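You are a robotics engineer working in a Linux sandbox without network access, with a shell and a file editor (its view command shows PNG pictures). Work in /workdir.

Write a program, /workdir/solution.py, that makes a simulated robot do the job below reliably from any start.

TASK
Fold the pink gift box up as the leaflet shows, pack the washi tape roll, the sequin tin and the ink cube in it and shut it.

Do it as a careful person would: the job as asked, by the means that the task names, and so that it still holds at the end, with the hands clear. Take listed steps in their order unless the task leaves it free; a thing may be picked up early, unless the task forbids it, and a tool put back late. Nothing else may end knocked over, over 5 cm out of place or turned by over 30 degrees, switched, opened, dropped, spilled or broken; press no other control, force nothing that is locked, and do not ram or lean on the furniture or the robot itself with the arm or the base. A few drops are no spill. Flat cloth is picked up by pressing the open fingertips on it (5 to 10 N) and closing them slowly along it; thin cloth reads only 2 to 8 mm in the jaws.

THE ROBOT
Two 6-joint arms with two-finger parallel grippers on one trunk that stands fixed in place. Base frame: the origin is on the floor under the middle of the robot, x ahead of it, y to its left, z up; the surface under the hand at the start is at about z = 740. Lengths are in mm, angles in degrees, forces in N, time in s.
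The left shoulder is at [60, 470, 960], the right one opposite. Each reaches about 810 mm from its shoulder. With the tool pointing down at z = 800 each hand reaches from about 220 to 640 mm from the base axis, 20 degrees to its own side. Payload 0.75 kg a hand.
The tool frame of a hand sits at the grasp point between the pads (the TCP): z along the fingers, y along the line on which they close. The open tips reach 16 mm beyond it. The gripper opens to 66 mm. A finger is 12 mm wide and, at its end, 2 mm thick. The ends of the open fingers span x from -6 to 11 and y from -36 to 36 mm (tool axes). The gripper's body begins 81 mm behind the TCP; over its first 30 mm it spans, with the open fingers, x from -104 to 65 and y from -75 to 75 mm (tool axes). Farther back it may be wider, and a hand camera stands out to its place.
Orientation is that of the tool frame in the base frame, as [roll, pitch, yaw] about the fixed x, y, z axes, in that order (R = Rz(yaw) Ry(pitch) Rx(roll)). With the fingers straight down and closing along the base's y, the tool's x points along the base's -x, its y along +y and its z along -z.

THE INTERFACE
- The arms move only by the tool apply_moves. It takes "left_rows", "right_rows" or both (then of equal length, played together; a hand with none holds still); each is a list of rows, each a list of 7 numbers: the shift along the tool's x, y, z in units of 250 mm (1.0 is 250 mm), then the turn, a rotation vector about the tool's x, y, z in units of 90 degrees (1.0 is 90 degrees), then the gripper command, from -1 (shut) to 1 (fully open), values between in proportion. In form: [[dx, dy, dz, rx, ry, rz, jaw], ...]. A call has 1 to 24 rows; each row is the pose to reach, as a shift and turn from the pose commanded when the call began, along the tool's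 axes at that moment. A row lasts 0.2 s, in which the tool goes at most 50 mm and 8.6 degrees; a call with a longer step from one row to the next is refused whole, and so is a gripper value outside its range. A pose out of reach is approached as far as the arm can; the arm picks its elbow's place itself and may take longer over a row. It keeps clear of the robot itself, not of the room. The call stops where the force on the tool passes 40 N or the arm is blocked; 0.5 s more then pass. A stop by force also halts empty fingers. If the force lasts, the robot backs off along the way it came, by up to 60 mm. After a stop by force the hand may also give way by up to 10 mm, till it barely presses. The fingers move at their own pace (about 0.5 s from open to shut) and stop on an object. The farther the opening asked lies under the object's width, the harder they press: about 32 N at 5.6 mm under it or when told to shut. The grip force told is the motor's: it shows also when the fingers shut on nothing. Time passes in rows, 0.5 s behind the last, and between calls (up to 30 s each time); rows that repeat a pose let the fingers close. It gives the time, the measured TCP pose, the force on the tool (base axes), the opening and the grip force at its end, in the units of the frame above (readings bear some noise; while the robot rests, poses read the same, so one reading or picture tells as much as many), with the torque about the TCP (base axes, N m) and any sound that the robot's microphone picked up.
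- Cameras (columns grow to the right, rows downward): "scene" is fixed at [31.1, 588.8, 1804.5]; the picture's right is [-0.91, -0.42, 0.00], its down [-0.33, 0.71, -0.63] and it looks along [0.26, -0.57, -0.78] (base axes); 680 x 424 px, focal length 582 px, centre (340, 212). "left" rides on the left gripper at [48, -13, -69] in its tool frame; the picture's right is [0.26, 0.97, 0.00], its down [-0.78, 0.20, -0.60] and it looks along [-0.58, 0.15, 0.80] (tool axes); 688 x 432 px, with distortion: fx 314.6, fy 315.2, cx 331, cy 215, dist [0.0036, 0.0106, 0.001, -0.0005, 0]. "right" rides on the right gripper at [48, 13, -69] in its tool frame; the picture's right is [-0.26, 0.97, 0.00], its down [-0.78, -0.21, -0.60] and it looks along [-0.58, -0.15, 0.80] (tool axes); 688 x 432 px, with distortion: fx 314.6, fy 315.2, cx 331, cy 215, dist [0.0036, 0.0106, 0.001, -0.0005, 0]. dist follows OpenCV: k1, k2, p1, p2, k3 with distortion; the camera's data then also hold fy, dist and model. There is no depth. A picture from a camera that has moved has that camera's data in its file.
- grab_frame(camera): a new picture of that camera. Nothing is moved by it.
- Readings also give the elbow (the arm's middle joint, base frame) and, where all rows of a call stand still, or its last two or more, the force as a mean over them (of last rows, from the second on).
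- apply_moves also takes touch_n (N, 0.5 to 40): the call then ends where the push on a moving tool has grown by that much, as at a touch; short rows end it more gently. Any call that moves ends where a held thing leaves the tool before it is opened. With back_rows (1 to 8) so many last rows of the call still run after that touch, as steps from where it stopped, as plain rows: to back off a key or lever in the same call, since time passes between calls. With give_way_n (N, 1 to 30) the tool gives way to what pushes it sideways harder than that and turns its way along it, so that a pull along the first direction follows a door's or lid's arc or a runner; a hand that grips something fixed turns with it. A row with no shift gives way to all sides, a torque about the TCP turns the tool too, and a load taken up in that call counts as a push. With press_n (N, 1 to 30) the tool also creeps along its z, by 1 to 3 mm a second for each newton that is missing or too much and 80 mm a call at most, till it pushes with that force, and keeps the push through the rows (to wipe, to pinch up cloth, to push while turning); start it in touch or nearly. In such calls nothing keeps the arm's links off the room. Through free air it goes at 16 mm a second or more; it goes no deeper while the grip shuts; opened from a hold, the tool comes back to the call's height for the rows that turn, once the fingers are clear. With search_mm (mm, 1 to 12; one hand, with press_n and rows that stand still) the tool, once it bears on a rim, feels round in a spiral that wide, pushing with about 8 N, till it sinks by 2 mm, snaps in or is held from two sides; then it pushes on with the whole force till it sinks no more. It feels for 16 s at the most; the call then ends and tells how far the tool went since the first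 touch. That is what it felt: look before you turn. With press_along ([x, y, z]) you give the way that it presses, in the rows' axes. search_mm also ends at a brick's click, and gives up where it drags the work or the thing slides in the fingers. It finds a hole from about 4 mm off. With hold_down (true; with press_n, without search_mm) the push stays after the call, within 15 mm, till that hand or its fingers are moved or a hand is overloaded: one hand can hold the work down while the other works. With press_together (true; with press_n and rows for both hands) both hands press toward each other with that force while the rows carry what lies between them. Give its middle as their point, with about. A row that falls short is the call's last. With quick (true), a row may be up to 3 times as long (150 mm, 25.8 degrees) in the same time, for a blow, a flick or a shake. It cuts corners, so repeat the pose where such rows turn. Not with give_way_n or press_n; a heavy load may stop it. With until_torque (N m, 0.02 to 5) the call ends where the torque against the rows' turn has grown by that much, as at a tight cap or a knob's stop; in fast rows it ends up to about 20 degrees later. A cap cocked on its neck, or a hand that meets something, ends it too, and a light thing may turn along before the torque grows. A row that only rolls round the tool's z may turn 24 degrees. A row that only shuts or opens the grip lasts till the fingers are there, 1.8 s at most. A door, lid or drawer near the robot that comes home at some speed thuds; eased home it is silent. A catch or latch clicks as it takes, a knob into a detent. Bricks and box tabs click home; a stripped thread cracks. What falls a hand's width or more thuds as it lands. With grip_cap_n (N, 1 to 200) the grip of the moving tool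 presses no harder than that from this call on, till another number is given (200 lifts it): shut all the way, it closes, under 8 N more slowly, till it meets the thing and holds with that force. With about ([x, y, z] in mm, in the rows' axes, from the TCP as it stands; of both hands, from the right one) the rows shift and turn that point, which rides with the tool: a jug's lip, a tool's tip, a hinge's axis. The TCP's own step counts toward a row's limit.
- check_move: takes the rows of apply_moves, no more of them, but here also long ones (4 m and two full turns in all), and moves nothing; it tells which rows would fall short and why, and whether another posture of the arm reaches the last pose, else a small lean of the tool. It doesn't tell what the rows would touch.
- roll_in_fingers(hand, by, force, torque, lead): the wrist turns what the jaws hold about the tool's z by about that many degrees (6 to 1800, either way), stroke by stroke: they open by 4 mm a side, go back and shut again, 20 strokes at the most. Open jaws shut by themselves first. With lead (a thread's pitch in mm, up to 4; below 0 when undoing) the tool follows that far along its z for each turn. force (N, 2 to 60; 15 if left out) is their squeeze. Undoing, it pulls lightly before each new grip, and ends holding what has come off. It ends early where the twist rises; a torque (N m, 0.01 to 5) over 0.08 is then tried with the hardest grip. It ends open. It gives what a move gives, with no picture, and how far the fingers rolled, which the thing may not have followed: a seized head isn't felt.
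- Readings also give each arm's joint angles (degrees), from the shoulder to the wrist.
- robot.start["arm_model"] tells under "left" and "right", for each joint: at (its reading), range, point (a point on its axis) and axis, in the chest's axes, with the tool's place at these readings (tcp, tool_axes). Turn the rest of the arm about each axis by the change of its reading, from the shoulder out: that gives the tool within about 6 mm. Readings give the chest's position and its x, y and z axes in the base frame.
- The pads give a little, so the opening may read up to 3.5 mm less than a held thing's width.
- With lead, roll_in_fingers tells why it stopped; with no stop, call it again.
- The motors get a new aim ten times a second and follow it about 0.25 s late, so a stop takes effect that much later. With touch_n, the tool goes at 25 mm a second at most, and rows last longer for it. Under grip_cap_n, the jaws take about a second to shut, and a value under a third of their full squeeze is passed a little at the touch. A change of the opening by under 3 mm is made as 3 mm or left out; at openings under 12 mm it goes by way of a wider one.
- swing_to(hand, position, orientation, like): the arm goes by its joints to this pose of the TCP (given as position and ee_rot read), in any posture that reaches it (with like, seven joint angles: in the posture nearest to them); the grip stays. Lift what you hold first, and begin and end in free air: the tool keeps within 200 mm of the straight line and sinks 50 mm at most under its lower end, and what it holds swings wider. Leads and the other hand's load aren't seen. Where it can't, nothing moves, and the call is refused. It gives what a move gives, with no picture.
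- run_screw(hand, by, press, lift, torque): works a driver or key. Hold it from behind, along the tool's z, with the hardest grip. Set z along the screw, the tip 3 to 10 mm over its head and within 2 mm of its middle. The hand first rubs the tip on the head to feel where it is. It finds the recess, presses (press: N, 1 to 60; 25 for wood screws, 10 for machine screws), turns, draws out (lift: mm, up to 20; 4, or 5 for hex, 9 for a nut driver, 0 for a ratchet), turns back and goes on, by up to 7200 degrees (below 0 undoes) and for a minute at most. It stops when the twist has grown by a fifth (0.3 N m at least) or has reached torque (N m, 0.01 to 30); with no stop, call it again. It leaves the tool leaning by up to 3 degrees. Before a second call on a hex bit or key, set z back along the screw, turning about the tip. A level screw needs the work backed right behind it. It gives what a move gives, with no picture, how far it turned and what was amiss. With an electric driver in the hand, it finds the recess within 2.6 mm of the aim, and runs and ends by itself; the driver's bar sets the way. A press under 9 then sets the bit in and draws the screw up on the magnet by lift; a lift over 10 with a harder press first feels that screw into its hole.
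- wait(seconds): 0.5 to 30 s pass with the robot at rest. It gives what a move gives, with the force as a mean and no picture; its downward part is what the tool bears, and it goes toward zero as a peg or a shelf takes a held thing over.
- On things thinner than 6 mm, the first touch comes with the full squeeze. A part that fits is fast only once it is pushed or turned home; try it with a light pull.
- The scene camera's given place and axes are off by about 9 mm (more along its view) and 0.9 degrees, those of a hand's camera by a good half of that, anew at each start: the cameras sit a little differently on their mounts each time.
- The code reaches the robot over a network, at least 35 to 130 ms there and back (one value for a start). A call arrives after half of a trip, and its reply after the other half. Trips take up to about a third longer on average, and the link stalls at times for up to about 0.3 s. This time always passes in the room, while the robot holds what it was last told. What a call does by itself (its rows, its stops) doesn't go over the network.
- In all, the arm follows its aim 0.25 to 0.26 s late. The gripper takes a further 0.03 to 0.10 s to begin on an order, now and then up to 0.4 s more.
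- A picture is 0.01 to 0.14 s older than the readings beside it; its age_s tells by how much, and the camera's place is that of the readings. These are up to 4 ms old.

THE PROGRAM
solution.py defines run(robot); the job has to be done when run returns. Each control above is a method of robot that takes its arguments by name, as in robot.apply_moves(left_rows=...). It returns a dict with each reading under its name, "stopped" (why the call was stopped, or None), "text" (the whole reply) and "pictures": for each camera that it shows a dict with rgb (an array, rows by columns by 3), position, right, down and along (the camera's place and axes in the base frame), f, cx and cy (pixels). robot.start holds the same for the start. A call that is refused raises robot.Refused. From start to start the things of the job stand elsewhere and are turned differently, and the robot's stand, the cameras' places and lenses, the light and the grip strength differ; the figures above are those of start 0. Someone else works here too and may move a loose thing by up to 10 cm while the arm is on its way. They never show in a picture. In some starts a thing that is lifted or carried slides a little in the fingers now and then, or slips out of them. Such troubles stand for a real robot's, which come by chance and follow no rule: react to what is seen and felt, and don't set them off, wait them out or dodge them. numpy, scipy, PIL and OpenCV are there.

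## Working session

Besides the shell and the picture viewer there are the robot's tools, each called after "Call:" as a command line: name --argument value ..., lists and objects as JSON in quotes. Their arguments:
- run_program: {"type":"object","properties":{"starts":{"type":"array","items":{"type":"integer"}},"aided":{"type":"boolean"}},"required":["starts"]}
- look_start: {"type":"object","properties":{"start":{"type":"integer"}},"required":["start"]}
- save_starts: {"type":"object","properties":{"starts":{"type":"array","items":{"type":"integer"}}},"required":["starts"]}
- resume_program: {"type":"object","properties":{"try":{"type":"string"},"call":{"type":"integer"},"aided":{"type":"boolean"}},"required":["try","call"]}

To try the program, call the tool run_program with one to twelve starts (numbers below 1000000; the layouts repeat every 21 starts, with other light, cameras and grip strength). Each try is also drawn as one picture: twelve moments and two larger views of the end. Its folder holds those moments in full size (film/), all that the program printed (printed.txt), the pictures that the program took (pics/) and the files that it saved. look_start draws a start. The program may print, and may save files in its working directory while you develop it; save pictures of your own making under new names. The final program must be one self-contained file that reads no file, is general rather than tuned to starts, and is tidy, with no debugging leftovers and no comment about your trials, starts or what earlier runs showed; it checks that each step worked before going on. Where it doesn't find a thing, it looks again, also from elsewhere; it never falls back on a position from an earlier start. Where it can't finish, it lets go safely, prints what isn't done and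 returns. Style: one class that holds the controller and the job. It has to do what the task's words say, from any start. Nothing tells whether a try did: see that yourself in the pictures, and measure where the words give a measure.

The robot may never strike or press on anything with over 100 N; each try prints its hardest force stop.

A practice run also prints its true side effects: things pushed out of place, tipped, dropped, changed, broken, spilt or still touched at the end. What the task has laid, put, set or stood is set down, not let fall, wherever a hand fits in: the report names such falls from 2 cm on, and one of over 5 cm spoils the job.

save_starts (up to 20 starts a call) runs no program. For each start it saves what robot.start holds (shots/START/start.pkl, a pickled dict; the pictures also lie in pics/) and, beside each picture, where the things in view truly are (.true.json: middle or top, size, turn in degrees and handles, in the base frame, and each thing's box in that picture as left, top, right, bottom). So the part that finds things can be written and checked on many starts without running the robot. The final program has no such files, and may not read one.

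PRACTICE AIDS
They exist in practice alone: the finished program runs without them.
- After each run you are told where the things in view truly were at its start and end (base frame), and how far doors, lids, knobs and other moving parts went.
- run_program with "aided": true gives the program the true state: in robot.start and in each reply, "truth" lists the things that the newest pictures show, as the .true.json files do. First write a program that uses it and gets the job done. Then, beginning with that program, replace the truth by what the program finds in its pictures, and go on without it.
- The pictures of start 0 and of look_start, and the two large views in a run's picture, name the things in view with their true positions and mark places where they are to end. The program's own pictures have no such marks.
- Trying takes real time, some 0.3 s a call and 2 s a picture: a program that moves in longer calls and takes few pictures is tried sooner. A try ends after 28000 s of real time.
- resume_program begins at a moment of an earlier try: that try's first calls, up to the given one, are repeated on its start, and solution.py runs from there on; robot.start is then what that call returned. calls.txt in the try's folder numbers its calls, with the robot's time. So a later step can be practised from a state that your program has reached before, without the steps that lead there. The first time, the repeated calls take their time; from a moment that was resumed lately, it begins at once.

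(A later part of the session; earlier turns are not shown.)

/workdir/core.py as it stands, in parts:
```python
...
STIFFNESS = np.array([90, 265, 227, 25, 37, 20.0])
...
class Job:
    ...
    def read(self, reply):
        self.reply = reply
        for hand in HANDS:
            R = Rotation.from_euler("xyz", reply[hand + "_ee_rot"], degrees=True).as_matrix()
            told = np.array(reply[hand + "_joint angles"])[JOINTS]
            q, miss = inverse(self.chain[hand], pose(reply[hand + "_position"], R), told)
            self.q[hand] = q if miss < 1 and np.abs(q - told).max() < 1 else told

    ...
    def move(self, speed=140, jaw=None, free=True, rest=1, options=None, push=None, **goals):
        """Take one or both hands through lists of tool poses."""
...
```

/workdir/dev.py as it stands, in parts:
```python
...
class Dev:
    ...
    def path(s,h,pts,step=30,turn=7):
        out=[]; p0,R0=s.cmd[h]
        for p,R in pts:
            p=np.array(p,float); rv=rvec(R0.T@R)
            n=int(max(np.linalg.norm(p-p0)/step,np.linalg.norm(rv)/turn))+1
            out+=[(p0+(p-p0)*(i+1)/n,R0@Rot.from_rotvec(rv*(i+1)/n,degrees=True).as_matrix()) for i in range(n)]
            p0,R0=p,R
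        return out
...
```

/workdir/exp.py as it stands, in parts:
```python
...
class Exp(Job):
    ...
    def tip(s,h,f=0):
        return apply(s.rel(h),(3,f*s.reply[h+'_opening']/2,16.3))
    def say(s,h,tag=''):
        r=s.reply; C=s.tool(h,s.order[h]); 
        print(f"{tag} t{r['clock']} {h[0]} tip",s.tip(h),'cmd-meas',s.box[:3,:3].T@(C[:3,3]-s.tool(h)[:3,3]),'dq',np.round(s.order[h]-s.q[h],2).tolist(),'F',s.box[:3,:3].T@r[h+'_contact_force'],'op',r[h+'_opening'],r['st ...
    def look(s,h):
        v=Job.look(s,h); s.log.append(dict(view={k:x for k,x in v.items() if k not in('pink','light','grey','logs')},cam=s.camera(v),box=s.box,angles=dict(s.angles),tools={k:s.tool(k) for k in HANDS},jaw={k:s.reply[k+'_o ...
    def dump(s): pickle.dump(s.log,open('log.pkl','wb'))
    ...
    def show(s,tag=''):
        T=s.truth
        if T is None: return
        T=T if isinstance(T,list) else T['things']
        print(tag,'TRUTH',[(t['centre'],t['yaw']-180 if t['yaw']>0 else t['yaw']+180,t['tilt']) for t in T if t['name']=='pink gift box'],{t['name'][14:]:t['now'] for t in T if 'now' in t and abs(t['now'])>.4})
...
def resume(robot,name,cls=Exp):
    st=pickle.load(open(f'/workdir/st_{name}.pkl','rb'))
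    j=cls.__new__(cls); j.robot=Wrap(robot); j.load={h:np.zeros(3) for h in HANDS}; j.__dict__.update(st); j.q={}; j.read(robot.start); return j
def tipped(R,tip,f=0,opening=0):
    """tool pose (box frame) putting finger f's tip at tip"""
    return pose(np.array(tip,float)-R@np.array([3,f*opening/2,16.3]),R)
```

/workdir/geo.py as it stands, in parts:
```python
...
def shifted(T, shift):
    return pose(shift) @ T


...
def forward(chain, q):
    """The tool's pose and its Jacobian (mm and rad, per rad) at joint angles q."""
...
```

Call:
resume_program --try "006_start3" --call 25 --aided true

```text
start 3: the program ran to its end; ended at 120 s after 41 calls; force stops 0; side effects: gift box is still touched; picture: runs/007_start3/film.png
truly, at the start (base frame, mm): pink gift box middle [416.0, 35.0, 741.0], turned 179.0 degrees; washi tape roll middle [380.0, -333.0, 750.0], turned -89.0 degrees; pink gift box inside top [416.0, 33.0, 743.0], turned 179.0 degrees; sequin tin middle [453.0, -317.0, 750.0], turned -84.0 degrees; ink cube middle [537.0, -336.0, 750.0], turned -82.0 degrees; pink gift box right side middle [312.0, 37.0, 741.0], turned to 0.0 degrees (shut 90.0, open 0.0); price board middle [409.0, -487.0, 777.0], turned -90.0 degrees; ball nut middle [329.0, -455.0, 752.0], turned -90.0 degrees; pink gift box right front ear middle [314.0, 134.0, 741.0], turned to -0.0 degrees (shut 90.0, open 0.0); pink gift box lid flap middle [411.0, -233.0, 741.0], turned to 0.0 degrees (shut 90.0, open 0.0); pink gift box front wall middle [418.0, 129.0, 741.0], turned to -0.0 degrees (shut 90.0, open 0.0); pink gift box right back ear middle [310.0, -57.0, 741.0], turned to 0.0 degrees (shut 90.0, open 0.0); header sign middle [489.0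, -487.0, 779.0], turned -90.0 degrees; pink gift box wall top middle [419.0, 155.0, 741.0], turned to -0.0 degrees (shut 90.0, open 0.0); pink gift box back wall middle [414.0, -59.0, 741.0], turned to -0.0 degrees (shut 90.0, open 0.0); stand post middle [574.0, -452.0, 835.0], turned -90.0 degrees
truly, at the end (base frame, mm): pink gift box middle [417.0, 35.0, 741.0], turned 178.0 degrees; washi tape roll middle [380.0, -333.0, 750.0], turned -89.0 degrees; sequin tin middle [453.0, -317.0, 750.0], turned -84.0 degrees; ink cube middle [537.0, -336.0, 750.0], turned -82.0 degrees; pink gift box back wall middle [414.0, -60.0, 741.0], turned to 0.2 degrees (shut 90.0, open 0.0); pink gift box right front ear middle [316.0, 134.0, 742.0], turned to -0.0 degrees (shut 90.0, open 0.0); pink gift box right side middle [313.0, 37.0, 742.0], turned to 0.3 degrees (shut 90.0, open 0.0); pink gift box right back ear middle [310.0, -56.0, 742.0], turned to 0.2 degrees (shut 90.0, open 0.0); pink gift box front wall middle [420.0, 129.0, 742.0], turned to -0.0 degrees (shut 90.0, open 0.0); pink gift box lid middle [412.0, -149.0, 742.0], turned to -0.1 degrees (shut 90.0, open 0.0); pink gift box inner wall middle [421.0, 180.0, 742.0], turned to -0.0 degrees (shut 90.0, open 0.0); pink gift box right lid wing middle [318.0, -149.0, 742.0], turned to 0.0 degrees (shut 90.0, open 0.0); pink gift box left back ear middle [518.0, -62.0, 742.0], turned to 0.1 degrees (shut 90.0, open 0.0); pink gift box left side middle [521.0, 32.0, 742.0], turned to 0.0 degrees (shut 90.0, open 0.0); pink gift box left lid wing middle [506.0, -154.0, 742.0], turned to -0.0 degrees (shut 90.0, open 0.0); pink gift box left front ear middle [524.0, 128.0, 742.0], turned to -0.0 degrees (shut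 90.0, open 0.0)
truly, parts that move: pink gift box right side turns from 90 (shut) to 0 (open) degrees: 0 at the start, 0 to 0.3 on the way, 0.3 at the end; pink gift box right front ear turns from 90 (shut) to 0 (open) degrees: -0 at the start, -0 to -0 on the way, -0 at the end; pink gift box lid flap turns from 90 (shut) to 0 (open) degrees: 0 at the start, 0 to 0 on the way, 0 at the end; pink gift box front wall turns from 90 (shut) to 0 (open) degrees: -0 at the start, -0 to -0 on the way, -0 at the end; pink gift box right back ear turns from 90 (shut) to 0 (open) degrees: 0 at the start, 0 to 0.2 on the way, 0.2 at the end; pink gift box wall top turns from 90 (shut) to 0 (open) degrees: -0 at the start, -0 to -0 on the way, -0 at the end; pink gift box back wall turns from 90 (shut) to 0 (open) degrees: -0 at the start, -0 to 0.2 on the way, 0.2 at the end; pink gift box right lid wing turns from 90 (shut) to 0 (open) degrees: 0 at the start, 0 to 0 on the way, 0 at the end
hold t62.4 r tip [-35.2 -57.    5.9] cmd-meas [-13.5 -11.5 -28.2] dq [0.39, 2.37, 1.1, -1.06, 0.06, 0.41] F [-0.5 -2.3 19.6] op 0.0  
above t65.8 l tip [-104.    45.    15.5] cmd-meas [ 0.3 -1.1 -4.4] dq [0.13, 0.8, -0.45, 0.2, -0.2, -0.2] F [-2.7  3.7  3.1] op 66.1  
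down t67.1 l tip [-102.1   45.3    6.2] cmd-meas [ 1.6  0.8 -9.1] dq [-0.06, 1.44, -0.44, 1.29, -0.57, -1.47] F [-9.1 10.1 13.5] op 64.7  
edge t68.3 l tip [-92.5  42.8   5.8] cmd-meas [11.2  7.2 -7. ] dq [-1.25, 1.09, -0.68, -0.63, -0.78, 0.79] F [-8.8  6.   8.6] op 65.5  
 TRUTH [([417.0, 34.0, 741.0], -2.0, 0)] {}
lift10 t69.8 l tip [-80.7  48.2  15. ] cmd-meas [ 0.2 -2.6  5.1] dq [0.3, -0.65, -0.04, -0.32, -0.17, 0.32] F [ 1.7 -1.8 -4.4] op 66.1  
 TRUTH [([417.0, 34.0, 741.0], -2.0, 0)] {}
lift20 t71.1 l tip [-80.9  47.4  22. ] cmd-meas [ 4.2 -3.4  7.5] dq [0.07, -0.72, -0.32, 0.31, -0.35, -0.46] F [-1.   0.1 -2.6] op 66.1  
 TRUTH [([417.0, 34.0, 741.0], -2.0, 0)] {}
lift35 t72.5 l tip [-75.5  48.   25.8] cmd-meas [ 4.3 -3.8  7.8] dq [0.15, -0.72, -0.48, -0.27, -0.39, 0.18] F [-1.1 -0.1 -4.2] op 66.1  
 TRUTH [([417.0, 34.0, 741.0], -2.0, 0)] {}
lift50 t73.8 l tip [-67.4  48.6  31.9] cmd-meas [ 4.2 -4.1  8.3] dq [0.09, -0.68, -0.56, -0.07, -0.1, 0.11] F [-1.4 -0.3 -4.4] op 66.1  
 TRUTH [([417.0, 34.0, 741.0], -2.0, 0)] {}
 t73.8 r tip [-34.9 -57.2   5.8] cmd-meas [-13.8 -11.3 -28.2] dq [0.45, 2.36, 1.12, -1.14, -0.02, 0.46] F [-1.4 -0.9 19.1] op 0.0  
x-83 t75.5 l tip [-46.7  47.6  31.2] cmd-meas [ 0.4 -1.  -5.5] dq [0.23, 0.8, -0.31, 0.11, -0.62, 0.08] F [-5.1  4.1  2. ] op 66.1  
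 TRUTH [([417.0, 34.0, 741.0], -2.0, 0)] {}
released TRUTH [([417.0, 34.0, 741.0], -2.0, 0)] {}
x-74 t79.2 l tip [-37.8  47.   32.4] cmd-meas [ 0.6 -0.3 -3.7] dq [0.02, 0.67, -0.58, -0.69, 0.16, 0.67] F [-5.7  3.1  2.5] op 66.1  
 TRUTH [([417.0, 34.0, 741.0], -2.0, 0)] {}
released TRUTH [([417.0, 34.0, 741.0], -2.0, 0)] {}
x-66 t83.2 l tip [-30.3  46.4  31.3] cmd-meas [ 1.   0.4 -3.7] dq [-0.08, 0.63, -0.47, -0.46, 0.1, 0.36] F [-5.4  2.3  3.2] op 66.1  
 TRUTH [([417.0, 34.0, 741.0], -2.0, 0)] {}
released TRUTH [([417.0, 34.0, 741.0], -2.0, 0)] {}
x-58 t87.5 l tip [-22.1  46.9  27. ] cmd-meas [ 0.8  0.1 -3.5] dq [-0.12, 0.64, -0.4, 0.12, 0.16, -0.11] F [-4.6  3.4  1.2] op 66.1  
 TRUTH [([417.0, 34.0, 741.0], -2.0, 0)] {}
released TRUTH [([417.0, 35.0, 741.0], -2.0, 0)] {}
30 s TRUTH [([417.0, 35.0, 741.0], -2.0, 0)] {}
```

```bash
cd /workdir; sed -i 's/^    def say(s,h,tag=..):/    def say(s,h,tag="",f=0):/; s/tip",s.tip(h),/tip",s.tip(h,f),/' exp.py; cat > solution.py <<'E'
import sys; sys.path.insert(0,'/workdir')
from exp import *
def run(robot):
    j=resume(robot,'cal')
    B=j.box; b=B[:3,:3]
    R=aim(70,35)
    j.move(right=[B@tipped(R,(-35,-55,60)),B@tipped(R,(-35,-55,15))],jaw={'right':0})
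    j.move(right=[B@tipped(R,(-35,-55,5.8))],push={'right':(0,0,-12)},free=False,speed=40)
    R=rot(Y,-12)@aim(-90,30); 
    f=1 if R[0,1]<0 else -1
    P=lambda x,z,y=45:B@tipped(R,(x,y,z),f,66)
    j.move(left=[P(-137,90),P(-137,20)],jaw={'left':66}); j.say('left','above',f)
    j.move(left=[P(-135,2.8)],push={'left':(0,0,-1)},free=False,speed=40); j.say('left','down',f)
    j.move(left=[P(-126.6,2.8)],push={'left':b@(4,0,-1)},free=False,speed=40); j.say('left','edge',f)
    j.look('left'); j.show()
    for a in (10,20,35,50):
        t=np.radians(a)
        j.move(left=[P(-81.5-45*np.cos(t),2.8+45*np.sin(t)*(1 if a<30 else .75))],push={'left':b@(3,0,1)},free=False,speed=30); j.say('left',f'lift{a}',f)
        j.look('left'); j.show()
    for x,z in ((-83,30),(-74,33),(-66,32),(-58,28)):
        j.move(left=[P(x,z)],push={'left':b@(1,0,0)},free=False,speed=40); j.say('left',f'x{x}',f)
        j.look('left'); j.look('scene'); j.show()
        j.move(left=[P(-112,30)],speed=60)
        j.look('left'); j.look('scene'); j.show('released')
    j.robot.wait(seconds=30); j.look('scene'); j.show('30 s')
    j.dump()
E
```

```text
(no output)
```

Call:
resume_program --try "006_start3" --call 25 --aided true

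```text
start 3: the program ran to its end; ended at 121 s after 40 calls; force stops 0; side effects: gift box is still touched; picture: runs/008_start3/film.png
truly, at the start (base frame, mm): pink gift box middle [416.0, 35.0, 741.0], turned 179.0 degrees; washi tape roll middle [380.0, -333.0, 750.0], turned -89.0 degrees; pink gift box inside top [416.0, 33.0, 743.0], turned 179.0 degrees; sequin tin middle [453.0, -317.0, 750.0], turned -84.0 degrees; ink cube middle [537.0, -336.0, 750.0], turned -82.0 degrees; pink gift box right side middle [312.0, 37.0, 741.0], turned to 0.0 degrees (shut 90.0, open 0.0); price board middle [409.0, -487.0, 777.0], turned -90.0 degrees; ball nut middle [329.0, -455.0, 752.0], turned -90.0 degrees; pink gift box right front ear middle [314.0, 134.0, 741.0], turned to -0.0 degrees (shut 90.0, open 0.0); pink gift box lid flap middle [411.0, -233.0, 741.0], turned to 0.0 degrees (shut 90.0, open 0.0); pink gift box front wall middle [418.0, 129.0, 741.0], turned to -0.0 degrees (shut 90.0, open 0.0); pink gift box right back ear middle [310.0, -57.0, 741.0], turned to 0.0 degrees (shut 90.0, open 0.0); header sign middle [489.0, -487.0, 779.0], turned -90.0 degrees; pink gift box wall top middle [419.0, 155.0, 741.0], turned to -0.0 degrees (shut 90.0, open 0.0); pink gift box back wall middle [414.0, -59.0, 741.0], turned to -0.0 degrees (shut 90.0, open 0.0); stand post middle [574.0, -452.0, 835.0], turned -90.0 degrees
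truly, at the end (base frame, mm): pink gift box middle [418.0, 34.0, 741.0], turned 178.0 degrees; washi tape roll middle [380.0, -333.0, 750.0], turned -89.0 degrees; pink gift box inside top [418.0, 32.0, 743.0], turned 178.0 degrees; sequin tin middle [453.0, -317.0, 750.0], turned -84.0 degrees; ink cube middle [537.0, -336.0, 750.0], turned -82.0 degrees; pink gift box back wall middle [414.0, -60.0, 742.0], turned to 0.2 degrees (shut 90.0, open 0.0); pink gift box right front ear middle [317.0, 135.0, 742.0], turned to -0.0 degrees (shut 90.0, open 0.0); pink gift box right side middle [314.0, 38.0, 742.0], turned to 0.7 degrees (shut 90.0, open 0.0); pink gift box right back ear middle [311.0, -56.0, 742.0], turned to 0.3 degrees (shut 90.0, open 0.0); pink gift box front wall middle [421.0, 128.0, 742.0], turned to -0.0 degrees (shut 90.0, open 0.0); pink gift box lid middle [411.0, -149.0, 742.0], turned to -0.2 degrees (shut 90.0, open 0.0); pink gift box right lid wing middle [317.0, -149.0, 742.0], turned to -0.0 degrees (shut 90.0, open 0.0); pink gift box inner wall middle [423.0, 180.0, 742.0], turned to -0.0 degrees (shut 90.0, open 0.0); pink gift box left back ear middle [518.0, -63.0, 742.0], turned to 0.8 degrees (shut 90.0, open 0.0); pink gift box left side middle [522.0, 31.0, 742.0], turned to 0.1 degrees (shut 90.0, open 0.0); pink gift box left lid wing middle [505.0, -155.0, 742.0], turned to -0.0 degrees (shut 90.0, open 0.0)
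truly, parts that move: pink gift box right side turns from 90 (shut) to 0 (open) degrees: 0 at the start, 0 to 6.8 on the way, 0.7 at the end; pink gift box right front ear turns from 90 (shut) to 0 (open) degrees: -0 at the start, -0 to -0 on the way, -0 at the end; pink gift box lid flap turns from 90 (shut) to 0 (open) degrees: 0 at the start, 0 to 0 on the way, 0 at the end; pink gift box front wall turns from 90 (shut) to 0 (open) degrees: -0 at the start, -0 to -0 on the way, -0 at the end; pink gift box right back ear turns from 90 (shut) to 0 (open) degrees: 0 at the start, 0 to 0.3 on the way, 0.3 at the end; pink gift box wall top turns from 90 (shut) to 0 (open) degrees: -0 at the start, -0 to -0 on the way, -0 at the end; pink gift box back wall turns from 90 (shut) to 0 (open) degrees: -0 at the start, -0 to 0.5 on the way, 0.2 at the end; pink gift box right lid wing turns from 90 (shut) to 0 (open) degrees: 0 at the start, 0 to 0 on the way, -0 at the end
4    3.4] cmd-meas [-0.   0.9 -6.3] dq [0.11, 0.93, -0.3, -0.03, -0.44, 0.71] F [-5.7 11.1 12. ] op 66.1  
edge t68.5 l tip [-125.6   44.5    3.6] cmd-meas [10.6  5.4 -4.3] dq [-1.11, 0.85, -0.58, 0.19, -0.74, -0.65] F [-9.3  6.   6.5] op 66.1  
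 TRUTH [([417.0, 34.0, 741.0], -2.0, 0)] {}
lift10 t69.9 l tip [-124.9   44.5    9.1] cmd-meas [12.5 -0.7 13. ] dq [-0.93, -1.27, -0.51, -0.04, -0.38, 0.14] F [-3.7 -1.  -6.1] op 66.1  
 TRUTH [([417.0, 34.0, 742.0], -2.0, 0)] {'back wall': 0.5, 'right side': 6.8}
lift20 t71.4 l tip [-111.7   47.2   22.6] cmd-meas [ 1.8 -4.6  7.1] dq [0.29, -0.62, -0.44, -0.79, -0.13, 0.34] F [ 0.2 -2.  -3.8] op 66.1  
 TRUTH [([418.0, 34.0, 741.0], -2.0, 0)] {'right side': 0.7, 'left back ear': 0.8}
lift35 t72.7 l tip [-108.    46.6   26.3] cmd-meas [ 3.6 -3.7  7.5] dq [0.07, -0.64, -0.47, -0.6, -0.17, 0.33] F [-0.3  0.3 -3.8] op 66.1  
 TRUTH [([418.0, 34.0, 741.0], -2.0, 0)] {'right side': 0.7, 'left back ear': 0.8}
lift50 t74.1 l tip [-100.1   46.5   32.1] cmd-meas [ 3.6 -3.4  8.5] dq [0.09, -0.78, -0.51, -1.61, -0.1, 1.34] F [-0.3  0.5 -3.4] op 66.1  
 TRUTH [([418.0, 34.0, 741.0], -2.0, 0)] {'right side': 0.7, 'left back ear': 0.8}
x-83 t75.8 l tip [-79.1  46.1  30.7] cmd-meas [-0.  -0.1 -4.8] dq [0.02, 0.77, -0.41, -0.44, 0.09, 0.21] F [-3.5  4.1  2.1] op 66.1  
 TRUTH [([418.0, 34.0, 741.0], -2.0, 0)] {'right side': 0.7, 'left back ear': 0.8}
released TRUTH [([418.0, 34.0, 741.0], -2.0, 0)] {'right side': 0.7, 'left back ear': 0.8}
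x-74 t79.5 l tip [-70.6  46.3  32.1] cmd-meas [ 0.4 -0.2 -3.3] dq [0.09, 0.55, -0.48, -1.64, 0.09, 1.71] F [-4.7  4.6  3.2] op 66.1  
 TRUTH [([418.0, 34.0, 741.0], -2.0, 0)] {'right side': 0.7, 'left back ear': 0.8}
released TRUTH [([418.0, 34.0, 741.0], -2.0, 0)] {'right side': 0.7, 'left back ear': 0.8}
x-66 t83.7 l tip [-64.1  46.6  31. ] cmd-meas [ 2.  -0.4 -3.3] dq [-0.14, 0.75, -0.86, -1.4, 0.49, 1.45] F [-4.5  4.5  1.1] op 66.1  
 TRUTH [([418.0, 34.0, 741.0], -2.0, 0)] {'right side': 0.7, 'left back ear': 0.8}
released TRUTH [([418.0, 34.0, 741.0], -2.0, 0)] {'right side': 0.7, 'left back ear': 0.8}
x-58 t88.0 l tip [-55.3  46.3  28.1] cmd-meas [ 1.1 -0.  -4.4] dq [-0.08, 0.78, -0.59, -0.61, 0.2, 0.43] F [-4.7  4.4  1.5] op 66.1  
 TRUTH [([418.0, 34.0, 741.0], -2.0, 0)] {'right side': 0.7, 'left back ear': 0.8}
released TRUTH [([418.0, 34.0, 741.0], -2.0, 0)] {'right side': 0.7, 'left back ear': 0.8}
30 s TRUTH [([418.0, 34.0, 741.0], -2.0, 0)] {'right side': 0.7, 'left back ear': 0.8}
```

```bash
cd /workdir; cat > solution.py <<'E'
import sys; sys.path.insert(0,'/workdir')
from exp import *
def run(robot):
    j=resume(robot,'cal')
    B=j.box; b=B[:3,:3]
    R=aim(70,35)
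    j.move(right=[B@tipped(R,(-35,-55,60)),B@tipped(R,(-35,-55,15))],jaw={'right':0})
    j.move(right=[B@tipped(R,(-35,-55,5.8))],push={'right':(0,0,-18)},free=False,speed=40)
    R=rot(Y,-12)@aim(-90,30); 
    f=1 if R[0,1]<0 else -1
    P=lambda x,z,y=45:B@tipped(R,(x,y,z),f,66)
    j.move(left=[P(-137,90),P(-137,20)],jaw={'left':66})
    j.move(left=[P(-135,2.8)],push={'left':(0,0,-1)},free=False,speed=40)
    j.move(left=[P(-126.6,2.8)],push={'left':b@(7,0,-1)},free=False,speed=40); j.say('left','edge',f)
    A=lambda a:P(-81.5-45*np.cos(np.radians(a)),2.8+45*np.sin(np.radians(a)))
    j.move(left=[A(8),A(16)],push={'left':b@(7,0,1)},free=False,speed=40); j.say('left',f'lift',f)
    j.look('left'); j.show()
    j.move(left=[A(30)],push={'left':b@(4,0,0)},free=False,speed=40); j.say('left',f'lift',f)
    j.look('left'); j.show()
    for x,z in ((-100,25),(-83,30),(-74,33),(-66,32),(-58,28)):
        j.move(left=[P(x,z)],push={'left':b@(1,0,0)},free=False,speed=40); j.say('left',f'x{x}',f)
        j.look('left'); j.show()
        if x<-90: continue
        j.move(left=[P(-118,18)],speed=60)
        j.look('left'); j.show('released')
    j.robot.wait(seconds=30); j.look('left'); j.show('30 s')
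    j.dump()
E
```

```text
(no output)
```

Call:
resume_program --try "006_start3" --call 25 --aided true

```text
start 3: the program ran to its end; ended at 120 s after 29 calls; force stops 0; side effects: gift box is still touched; picture: runs/009_start3/film.png
truly, at the start (base frame, mm): pink gift box middle [416.0, 35.0, 741.0], turned 179.0 degrees; washi tape roll middle [380.0, -333.0, 750.0], turned -89.0 degrees; pink gift box inside top [416.0, 33.0, 743.0], turned 179.0 degrees; sequin tin middle [453.0, -317.0, 750.0], turned -84.0 degrees; ink cube middle [537.0, -336.0, 750.0], turned -82.0 degrees; pink gift box right side middle [312.0, 37.0, 741.0], turned to 0.0 degrees (shut 90.0, open 0.0); price board middle [409.0, -487.0, 777.0], turned -90.0 degrees; ball nut middle [329.0, -455.0, 752.0], turned -90.0 degrees; pink gift box right front ear middle [314.0, 134.0, 741.0], turned to -0.0 degrees (shut 90.0, open 0.0); pink gift box lid flap middle [411.0, -233.0, 741.0], turned to 0.0 degrees (shut 90.0, open 0.0); pink gift box front wall middle [418.0, 129.0, 741.0], turned to -0.0 degrees (shut 90.0, open 0.0); pink gift box right back ear middle [310.0, -57.0, 741.0], turned to 0.0 degrees (shut 90.0, open 0.0); header sign middle [489.0, -487.0, 779.0], turned -90.0 degrees; pink gift box wall top middle [419.0, 155.0, 741.0], turned to -0.0 degrees (shut 90.0, open 0.0); pink gift box back wall middle [414.0, -59.0, 741.0], turned to -0.0 degrees (shut 90.0, open 0.0); stand post middle [574.0, -452.0, 835.0], turned -90.0 degrees
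truly, at the end (base frame, mm): pink gift box middle [422.0, 30.0, 741.0], turned 175.0 degrees; washi tape roll middle [380.0, -333.0, 750.0], turned -89.0 degrees; pink gift box inside top [422.0, 29.0, 743.0], turned 175.0 degrees; sequin tin middle [453.0, -317.0, 750.0], turned -84.0 degrees; ink cube middle [537.0, -336.0, 750.0], turned -82.0 degrees; pink gift box back wall middle [414.0, -63.0, 742.0], turned to 0.4 degrees (shut 90.0, open 0.0); pink gift box right front ear middle [327.0, 136.0, 742.0], turned to -0.0 degrees (shut 90.0, open 0.0); pink gift box right side middle [318.0, 39.0, 742.0], turned to 0.3 degrees (shut 90.0, open 0.0); pink gift box right back ear middle [311.0, -54.0, 742.0], turned to 0.3 degrees (shut 90.0, open 0.0); pink gift box front wall middle [430.0, 124.0, 742.0], turned to -0.0 degrees (shut 90.0, open 0.0); pink gift box lid middle [407.0, -152.0, 742.0], turned to -0.5 degrees (shut 90.0, open 0.0); pink gift box right lid wing middle [313.0, -147.0, 742.0], turned to -0.0 degrees (shut 90.0, open 0.0); pink gift box inner wall middle [434.0, 176.0, 742.0], turned to -0.0 degrees (shut 90.0, open 0.0); pink gift box left back ear middle [518.0, -72.0, 742.0], turned to 0.7 degrees (shut 90.0, open 0.0); pink gift box left side middle [526.0, 22.0, 742.0], turned to 0.1 degrees (shut 90.0, open 0.0); pink gift box left lid wing middle [500.0, -163.0, 742.0], turned to -0.0 degrees (shut 90.0, open 0.0)
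truly, parts that move: pink gift box right side turns from 90 (shut) to 0 (open) degrees: 0 at the start, 0 to 11.5 on the way, 0.3 at the end; pink gift box right front ear turns from 90 (shut) to 0 (open) degrees: -0 at the start, -0 to -0 on the way, -0 at the end; pink gift box lid flap turns from 90 (shut) to 0 (open) degrees: 0 at the start, 0 to 0 on the way, 0 at the end; pink gift box front wall turns from 90 (shut) to 0 (open) degrees: -0 at the start, -0 to -0 on the way, -0 at the end; pink gift box right back ear turns from 90 (shut) to 0 (open) degrees: 0 at the start, 0 to 0.3 on the way, 0.3 at the end; pink gift box wall top turns from 90 (shut) to 0 (open) degrees: -0 at the start, -0 to -0 on the way, -0 at the end; pink gift box back wall turns from 90 (shut) to 0 (open) degrees: -0 at the start, -0 to 0.8 on the way, 0.4 at the end; pink gift box right lid wing turns from 90 (shut) to 0 (open) degrees: 0 at the start, 0 to 0 on the way, -0 at the end
edge t68.5 l tip [-124.4   45.4    3.5] cmd-meas [18.3  7.8 -2.9] dq [-2.02, 0.92, -1.04, -0.12, -0.69, -0.63] F [-13.4   6.3   7.3] op 66.1  
lift t69.8 l tip [-117.1   47.7   12.8] cmd-meas [18.2  0.1 16.1] dq [-1.58, -1.4, -0.83, 1.18, -0.24, -1.39] F [-5.9  0.5 -5.7] op 66.1  
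 TRUTH [([422.0, 31.0, 742.0], -5.0, 1)] {'back wall': 0.8, 'right side': 11.5, 'left back ear': 0.6}
lift t71.2 l tip [-106.2   48.6   28.2] cmd-meas [ 2.4 -4.1  7.8] dq [-0.03, -0.66, -0.58, -0.81, 0.53, 0.74] F [-0.4 -0.7 -3.9] op 66.1  
 TRUTH [([422.0, 30.0, 741.0], -5.0, 0)] {'back wall': 0.5, 'left back ear': 0.7}
x-100 t72.7 l tip [-95.7  46.6  26.3] cmd-meas [-0.4 -0.7 -5.5] dq [0.0, 0.91, -0.34, 1.16, 0.06, -1.25] F [-4.1  3.8  2.4] op 66.1  
 TRUTH [([422.0, 30.0, 741.0], -5.0, 0)] {'back wall': 0.5, 'left back ear': 0.7}
x-83 t74.2 l tip [-78.7  46.7  31. ] cmd-meas [-0.4 -0.7 -5.2] dq [0.05, 0.85, -0.46, -0.12, 0.17, -0.05] F [-4.6  3.9  2.1] op 66.1  
 TRUTH [([422.0, 30.0, 741.0], -5.0, 0)] {'back wall': 0.5, 'left back ear': 0.7}
released TRUTH [([422.0, 30.0, 741.0], -5.0, 0)] {'back wall': 0.5, 'left back ear': 0.7}
x-74 t78.1 l tip [-71.9  46.5  31.8] cmd-meas [ 1.6 -0.4 -2.8] dq [-0.05, 0.6, -0.58, -0.89, 0.11, 0.6] F [-4.7  3.3  1.6] op 66.1  
 TRUTH [([422.0, 30.0, 741.0], -5.0, 0)] {'back wall': 0.5, 'left back ear': 0.7}
released TRUTH [([422.0, 30.0, 741.0], -5.0, 0)] {'back wall': 0.5, 'left back ear': 0.7}
x-66 t82.2 l tip [-63.2  46.2  30.3] cmd-meas [ 1.  -0.1 -2.5] dq [0.07, 0.47, -0.58, -2.16, 0.17, 2.11] F [-4.3  4.2  1.3] op 66.1  
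 TRUTH [([422.0, 30.0, 741.0], -5.0, 0)] {'back wall': 0.5, 'left back ear': 0.7}
released TRUTH [([422.0, 30.0, 741.0], -5.0, 0)] {'back wall': 0.5, 'left back ear': 0.7}
x-58 t86.7 l tip [-56.1  46.7  27.1] cmd-meas [ 1.9 -0.4 -3.4] dq [-0.07, 0.73, -0.81, -1.44, 0.33, 1.34] F [-4.3  3.7  1.8] op 66.1  
 TRUTH [([422.0, 30.0, 741.0], -5.0, 0)] {'back wall': 0.5, 'left back ear': 0.7}
released TRUTH [([422.0, 30.0, 741.0], -5.0, 0)] {'back wall': 0.5, 'left back ear': 0.7}
30 s TRUTH [([422.0, 30.0, 741.0], -5.0, 0)] {'lid': -0.5, 'left back ear': 0.7}
```

```bash
cd /workdir
cat > solution.py <<'E'
import sys; sys.path.insert(0,'/workdir')
from exp import *
def run(robot):
    j=resume(robot,'cal')
    B=j.box; b=B[:3,:3]
    R=aim(100,42)
    H=B@tipped(R,(10,-10,6.5))
    j.move(right=[shifted(H,55*Z),shifted(H,10*Z)],jaw={'right':0})
    j.move(right=[H],push={'right':(0,0,-18)},free=False,speed=40)
    R=rot(Y,-15)@aim(-90,35); 
    f=1 if R[0,1]<0 else -1
    P=lambda x,z,y=5:B@tipped(R,(x,y,z),f,66)
    j.move(left=[P(-137,90,60),P(-137,20)],jaw={'left':66}); j.say('left','above',f)
    j.move(left=[P(-135,2.8)],push={'left':(0,0,-1)},free=False,speed=40)
    hold=lambda h:b@(-h,0,-18)
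    j.move(left=[P(-126.6,2.8)],right=[H],push={'left':b@(8,0,-1),'right':hold(5)},free=False,speed=40); j.say('left','edge',f)
    j.look('scene')
    A=lambda a:P(-81.5-45*np.cos(np.radians(a)),2.8+45*np.sin(np.radians(a)))
    j.move(left=[A(8),A(16),A(24),A(32)],push={'left':b@(7,0,2)},free=False,speed=40); j.say('left',f'lift',f)
    j.look('left'); j.show()
    for x,z in ((-100,27),(-83,30),(-74,33),(-66,32),(-58,28)):
        j.move(left=[P(x,z)],right=[H],push={'left':b@(2,0,0),'right':hold(0)},free=False,speed=40); j.say('left',f'x{x}',f)
        j.look('left'); j.show()
        if x<-90: continue
        j.move(left=[P(-118,18)],speed=60)
        j.look('left'); j.show('released')
    j.robot.wait(seconds=30); j.look('left'); j.show('30 s')
    j.dump()
E
```

```text
(no output)
```

Call:
resume_program --try "006_start3" --call 25 --aided true

```text
start 3: the program ran to its end; ended at 120 s after 28 calls; force stops 0; side effects: gift box is still touched; picture: runs/010_start3/film.png
truly, at the start (base frame, mm): pink gift box middle [416.0, 35.0, 741.0], turned 179.0 degrees; washi tape roll middle [380.0, -333.0, 750.0], turned -89.0 degrees; pink gift box inside top [416.0, 33.0, 743.0], turned 179.0 degrees; sequin tin middle [453.0, -317.0, 750.0], turned -84.0 degrees; ink cube middle [537.0, -336.0, 750.0], turned -82.0 degrees; pink gift box right side middle [312.0, 37.0, 741.0], turned to 0.0 degrees (shut 90.0, open 0.0); price board middle [409.0, -487.0, 777.0], turned -90.0 degrees; ball nut middle [329.0, -455.0, 752.0], turned -90.0 degrees; pink gift box right front ear middle [314.0, 134.0, 741.0], turned to -0.0 degrees (shut 90.0, open 0.0); pink gift box lid flap middle [411.0, -233.0, 741.0], turned to 0.0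 degrees (shut 90.0, open 0.0); pink gift box front wall middle [418.0, 129.0, 741.0], turned to -0.0 degrees (shut 90.0, open 0.0); pink gift box right back ear middle [310.0, -57.0, 741.0], turned to 0.0 degrees (shut 90.0, open 0.0); header sign middle [489.0, -487.0, 779.0], turned -90.0 degrees; pink gift box wall top middle [419.0, 155.0, 741.0], turned to -0.0 degrees (shut 90.0, open 0.0); pink gift box back wall middle [414.0, -59.0, 741.0], turned to -0.0 degrees (shut 90.0, open 0.0); stand post middle [574.0, -452.0, 835.0], turned -90.0 degrees
truly, at the end (base frame, mm): pink gift box middle [417.0, 35.0, 741.0], turned 179.0 degrees; washi tape roll middle [380.0, -333.0, 750.0], turned -89.0 degrees; pink gift box inside top [417.0, 33.0, 743.0], turned 179.0 degrees; sequin tin middle [453.0, -317.0, 750.0], turned -84.0 degrees; ink cube middle [537.0, -336.0, 750.0], turned -82.0 degrees; pink gift box right side middle [313.0, 37.0, 742.0], turned to 0.1 degrees (shut 90.0, open 0.0); pink gift box back wall middle [415.0, -59.0, 741.0], turned to 0.1 degrees (shut 90.0, open 0.0); pink gift box right front ear middle [315.0, 134.0, 742.0], turned to 0.0 degrees (shut 90.0, open 0.0); pink gift box left side middle [521.0, 33.0, 742.0], turned to 0.1 degrees (shut 90.0, open 0.0); pink gift box right back ear middle [311.0, -56.0, 742.0], turned to 0.1 degrees (shut 90.0, open 0.0); pink gift box front wall middle [419.0, 129.0, 742.0], turned to 0.1 degrees (shut 90.0, open 0.0); pink gift box left back ear middle [519.0, -61.0, 742.0], turned to 0.1 degrees (shut 90.0, open 0.0); pink gift box wall top middle [420.0, 155.0, 742.0], turned to -0.0 degrees (shut 90.0, open 0.0); pink gift box left front ear middle [523.0, 129.0, 742.0], turned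 to -0.0 degrees (shut 90.0, open 0.0); pink gift box lid middle [413.0, -148.0, 742.0], turned to -0.1 degrees (shut 90.0, open 0.0); pink gift box inner wall middle [420.0, 181.0, 742.0], turned to -0.0 degrees (shut 90.0, open 0.0)
truly, parts that move: pink gift box right side turns from 90 (shut) to 0 (open) degrees: 0 at the start, 0 to 0.1 on the way, 0.1 at the end; pink gift box right front ear turns from 90 (shut) to 0 (open) degrees: -0 at the start, -0 to -0 on the way, 0 at the end; pink gift box lid flap turns from 90 (shut) to 0 (open) degrees: 0 at the start, 0 to 0 on the way, 0 at the end; pink gift box front wall turns from 90 (shut) to 0 (open) degrees: -0 at the start, -0 to 0.1 on the way, 0.1 at the end; pink gift box right back ear turns from 90 (shut) to 0 (open) degrees: 0 at the start, 0 to 0.1 on the way, 0.1 at the end; pink gift box wall top turns from 90 (shut) to 0 (open) degrees: -0 at the start, -0 to -0 on the way, -0 at the end; pink gift box back wall turns from 90 (shut) to 0 (open) degrees: -0 at the start, -0 to 0.1 on the way, 0.1 at the end; pink gift box right lid wing turns from 90 (shut) to 0 (open) degrees: 0 at the start, 0 to 0 on the way, 0 at the end
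above t66.5 l tip [-135.9    7.    15.1] cmd-meas [ 0.  -0.8 -4.7] dq [0.13, 0.8, -0.45, 0.2, -0.2, -0.2] F [-2.6  3.7  3.5] op 66.1  
edge t69.1 l tip [-125.6    4.5    4.1] cmd-meas [21.6 11.8 -4.6] dq [-2.5, 0.93, -1.03, -1.92, -0.84, 0.95] F [-11.4   6.9   8. ] op 66.1  
lift t70.8 l tip [-95.5  12.1  33.1] cmd-meas [ 3.  -4.1  8.6] dq [0.09, -0.69, -0.48, -0.29, -0.12, -0.07] F [ 0.2 -0.1 -2.9] op 66.1  
 TRUTH [([417.0, 35.0, 741.0], -1.0, 0)] {}
x-100 t72.4 l tip [-94.4   6.8  28.5] cmd-meas [ 1.7  0.4 -5.4] dq [-0.16, 0.89, -0.57, -0.84, 0.03, 0.46] F [-3.   2.6  2.2] op 66.1  
 TRUTH [([417.0, 35.0, 741.0], -1.0, 0)] {}
x-83 t73.9 l tip [-77.5   7.1  31.3] cmd-meas [ 1.9  0.2 -5.1] dq [-0.09, 0.86, -0.7, -1.88, -0.05, 1.53] F [-4.   3.9  2. ] op 66.1  
 TRUTH [([417.0, 35.0, 741.0], -1.0, 0)] {}
released TRUTH [([417.0, 35.0, 741.0], -1.0, 0)] {}
x-74 t77.8 l tip [-67.6   7.3  32.9] cmd-meas [ 1.1  0.1 -3.7] dq [-0.12, 0.62, -0.46, -0.61, 0.16, 0.08] F [-3.6  4.4  1.8] op 66.1  
 TRUTH [([417.0, 35.0, 741.0], -1.0, 0)] {}
released TRUTH [([417.0, 35.0, 741.0], -1.0, 0)] {}
x-66 t81.9 l tip [-59.1   8.2  32.9] cmd-meas [ 0.7 -0.9 -4.7] dq [-0.05, 0.85, -0.67, -0.62, 0.3, -0.1] F [-4.3  3.6  2. ] op 66.1  
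 TRUTH [([417.0, 35.0, 741.0], -1.0, 0)] {}
released TRUTH [([417.0, 35.0, 741.0], -1.0, 0)] {}
x-58 t86.4 l tip [-52.5   7.2  27.7] cmd-meas [ 2.   0.5 -3.6] dq [-0.28, 0.68, -0.54, -0.11, 0.33, -0.46] F [-4.4  3.2  2.3] op 66.1  
 TRUTH [([417.0, 35.0, 741.0], -1.0, 0)] {}
released TRUTH [([417.0, 35.0, 741.0], -1.0, 0)] {}
30 s TRUTH [([417.0, 35.0, 741.0], -1.0, 0)] {}
```

```bash
cd /workdir; python3 - <<'E'
s=open('exp.py').read()
s=s.replace("    def look(s,h):","""    def force(s,h):
        J=forward(s.chain[h],s.q[h])[1]; t=np.radians(s.order[h]-s.q[h]-s.lead[h]*.92)*STIFFNESS*1000
        return s.box[:3,:3].T@np.linalg.lstsq(J[:3,:3].T,t[:3],rcond=None)[0]
    def brief(s,h,tag='',f=0): print(tag,h[0],'tip',s.tip(h,f),'Fest',s.force(h),s.reply['stopped'] or '',end=' ')
    def look(s,h):""",1)
open('exp.py','w').write(s)
E
cat > solution.py <<'E'
import sys; sys.path.insert(0,'/workdir')
from exp import *
def run(robot):
    j=resume(robot,'cal')
    B=j.box; b=B[:3,:3]
    R=aim(100,42)
    H=B@tipped(R,(10,-10,6.5))
    j.move(right=[shifted(H,55*Z),shifted(H,10*Z)],jaw={'right':0})
    j.move(right=[H],push={'right':(0,0,-18)},free=False,speed=40)
    R=rot(Y,-15)@aim(-90,35); 
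    f=1 if R[0,1]<0 else -1
    P=lambda x,z,y=5:B@tipped(R,(x,y,z),f,66)
    j.move(left=[P(-137,90,60),P(-137,20)],jaw={'left':66})
    j.move(left=[P(-135,3.8)],push={'left':(0,0,-1)},free=False,speed=40)
    hold=lambda h:b@(-h,0,-18)
    j.move(left=[P(-126.6,3.8)],right=[H],push={'left':b@(10,0,-1),'right':hold(6)},free=False,speed=40); j.say('left','edge',f)
    A=lambda a:P(-81.5-45*np.cos(np.radians(a)),3.8+45*np.sin(np.radians(a)))
    for a in (3,6,9,12,15,18,22,26,30,35,40):
        j.move(left=[A(a)],push={'left':b@(10,0,0)},free=False,speed=40); j.brief('left',a,f)
        j.look('left'); j.show()
    for x,z in ((-100,27),(-83,30),(-74,33),(-66,32),(-58,28)):
        if abs(j.force('left')[0])<1.5 and x<-90: break
        j.move(left=[P(x,z)],right=[H],push={'left':b@(5,0,0),'right':hold(2)},free=False,speed=40); j.brief('left',x,f)
        j.look('left'); j.show()
        if x<-90: continue
        j.move(left=[P(-118,18)],speed=60)
        j.look('left'); j.show('released')
    j.robot.wait(seconds=30); j.look('left'); j.show('30 s')
    j.dump()
E
```

```text
(no output)
```

Call:
resume_program --try "006_start3" --call 25 --aided true

```text
start 3: the program ran to its end; ended at 113 s after 29 calls; force stops 0; side effects: gift box is still touched; picture: runs/011_start3/film.png
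truly, at the start (base frame, mm): pink gift box middle [416.0, 35.0, 741.0], turned 179.0 degrees; washi tape roll middle [380.0, -333.0, 750.0], turned -89.0 degrees; pink gift box inside top [416.0, 33.0, 743.0], turned 179.0 degrees; sequin tin middle [453.0, -317.0, 750.0], turned -84.0 degrees; ink cube middle [537.0, -336.0, 750.0], turned -82.0 degrees; pink gift box right side middle [312.0, 37.0, 741.0], turned to 0.0 degrees (shut 90.0, open 0.0); price board middle [409.0, -487.0, 777.0], turned -90.0 degrees; ball nut middle [329.0, -455.0, 752.0], turned -90.0 degrees; pink gift box right front ear middle [314.0, 134.0, 741.0], turned to -0.0 degrees (shut 90.0, open 0.0); pink gift box lid flap middle [411.0, -233.0, 741.0], turned to 0.0 degrees (shut 90.0, open 0.0); pink gift box front wall middle [418.0, 129.0, 741.0], turned to -0.0 degrees (shut 90.0, open 0.0); pink gift box right back ear middle [310.0, -57.0, 741.0], turned to 0.0 degrees (shut 90.0, open 0.0); header sign middle [489.0, -487.0, 779.0], turned -90.0 degrees; pink gift box wall top middle [419.0, 155.0, 741.0], turned to -0.0 degrees (shut 90.0, open 0.0); pink gift box back wall middle [414.0, -59.0, 741.0], turned to -0.0 degrees (shut 90.0, open 0.0); stand post middle [574.0, -452.0, 835.0], turned -90.0 degrees
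truly, at the end (base frame, mm): pink gift box middle [416.0, 33.0, 741.0], turned 179.0 degrees; washi tape roll middle [380.0, -333.0, 750.0], turned -89.0 degrees; pink gift box inside top [416.0, 32.0, 743.0], turned 179.0 degrees; sequin tin middle [453.0, -317.0, 750.0], turned -84.0 degrees; ink cube middle [537.0, -336.0, 750.0], turned -82.0 degrees; pink gift box back wall middle [414.0, -61.0, 741.0], turned to 0.1 degrees (shut 90.0, open 0.0); pink gift box right side middle [312.0, 36.0, 743.0], turned to 4.4 degrees (shut 90.0, open 0.0); pink gift box left side middle [520.0, 31.0, 742.0], turned to 0.1 degrees (shut 90.0, open 0.0); pink gift box right front ear middle [315.0, 133.0, 743.0], turned to 0.0 degrees (shut 90.0, open 0.0); pink gift box front wall middle [419.0, 128.0, 742.0], turned to 0.0 degrees (shut 90.0, open 0.0); pink gift box left back ear middle [518.0, -63.0, 742.0], turned to 0.1 degrees (shut 90.0, open 0.0); pink gift box inner wall middle [420.0, 179.0, 742.0], turned to -0.0 degrees (shut 90.0, open 0.0); pink gift box left front ear middle [523.0, 127.0, 742.0], turned to -0.0 degrees (shut 90.0, open 0.0); pink gift box lid middle [412.0, -150.0, 742.0], turned to -0.1 degrees (shut 90.0, open 0.0); pink gift box left lid wing middle [505.0, -155.0, 742.0], turned to 0.0 degrees (shut 90.0, open 0.0); pink gift box right lid wing middle [318.0, -150.0, 741.0], turned to 0.0 degrees (shut 90.0, open 0.0)
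truly, parts that move: pink gift box right side turns from 90 (shut) to 0 (open) degrees: 0 at the start, 0 to 22.2 on the way, 4.4 at the end; pink gift box right front ear turns from 90 (shut) to 0 (open) degrees: -0 at the start, -0 to -0 on the way, 0 at the end; pink gift box lid flap turns from 90 (shut) to 0 (open) degrees: 0 at the start, 0 to 0 on the way, 0 at the end; pink gift box front wall turns from 90 (shut) to 0 (open) degrees: -0 at the start, -0 to 0.1 on the way, 0 at the end; pink gift box right back ear turns from 90 (shut) to 0 (open) degrees: 0 at the start, 0 to 0.1 on the way, 0.1 at the end; pink gift box wall top turns from 90 (shut) to 0 (open) degrees: -0 at the start, -0 to -0 on the way, -0 at the end; pink gift box back wall turns from 90 (shut) to 0 (open) degrees: -0 at the start, -0 to 0.1 on the way, 0.1 at the end; pink gift box right lid wing turns from 90 (shut) to 0 (open) degrees: 0 at the start, 0 to 0 on the way, 0 at the end
edge t69.1 l tip [-126.     5.3    3.6] cmd-meas [27.5 14.4 -2.3] dq [-3.04, 0.71, -0.94, 1.21, -1.11, -1.84] F [-16.    7.8   9.4] op 66.1  
3 l tip [-126.     5.2    3.4] Fest [9.6 4.1 4. ]   TRUTH [([417.0, 34.0, 741.0], -1.0, 0)] {}
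6 l tip [-126.     5.1    4.6] Fest [9.3 4.9 5.7]   TRUTH [([417.0, 34.0, 741.0], -1.0, 0)] {'right side': 1.5}
9 l tip [-126.     5.     7.2] Fest [10.2  3.8  4.7]   TRUTH [([417.0, 34.0, 741.0], -1.0, 0)] {'right side': 4.6}
12 l tip [-125.6    4.9   11.3] Fest [11.1  2.3  1.7]   TRUTH [([417.0, 34.0, 741.0], -1.0, 0)] {'right side': 10.0}
15 l tip [-124.8    4.7   12.4] Fest [9.9 4.2 4.3]   TRUTH [([417.0, 34.0, 741.0], -1.0, 0)] {'right side': 11.8}
18 l tip [-124.5    4.4   14.5] Fest [10.4  4.3  4.3]   TRUTH [([417.0, 34.0, 741.0], -1.0, 0)] {'right side': 14.2}
22 l tip [-123.6    4.5   17.6] Fest [10.1  4.3  4.2]   TRUTH [([417.0, 34.0, 741.0], -1.0, 0)] {'right side': 18.4}
26 l tip [-122.6    4.3   20.6] Fest [10.9  3.1  3.5]   TRUTH [([417.0, 34.0, 741.0], -1.0, 0)] {'right side': 22.2}
30 l tip [-88.9  17.5  31. ] Fest [ 1.3 -2.5 -1.6]   TRUTH [([417.0, 34.0, 741.0], -1.0, 0)] {'right side': 4.3}
35 l tip [-86.   17.4  34.9] Fest [ 1.  -2.2 -1.7]   TRUTH [([417.0, 34.0, 741.0], -1.0, 0)] {'right side': 4.3}
40 l tip [-82.9  17.4  37.8] Fest [ 0.3 -1.2 -0.7]   TRUTH [([417.0, 34.0, 741.0], -1.0, 0)] {'right side': 4.3}
30 s TRUTH [([416.0, 33.0, 741.0], -1.0, 0)] {'right side': 4.4}
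```

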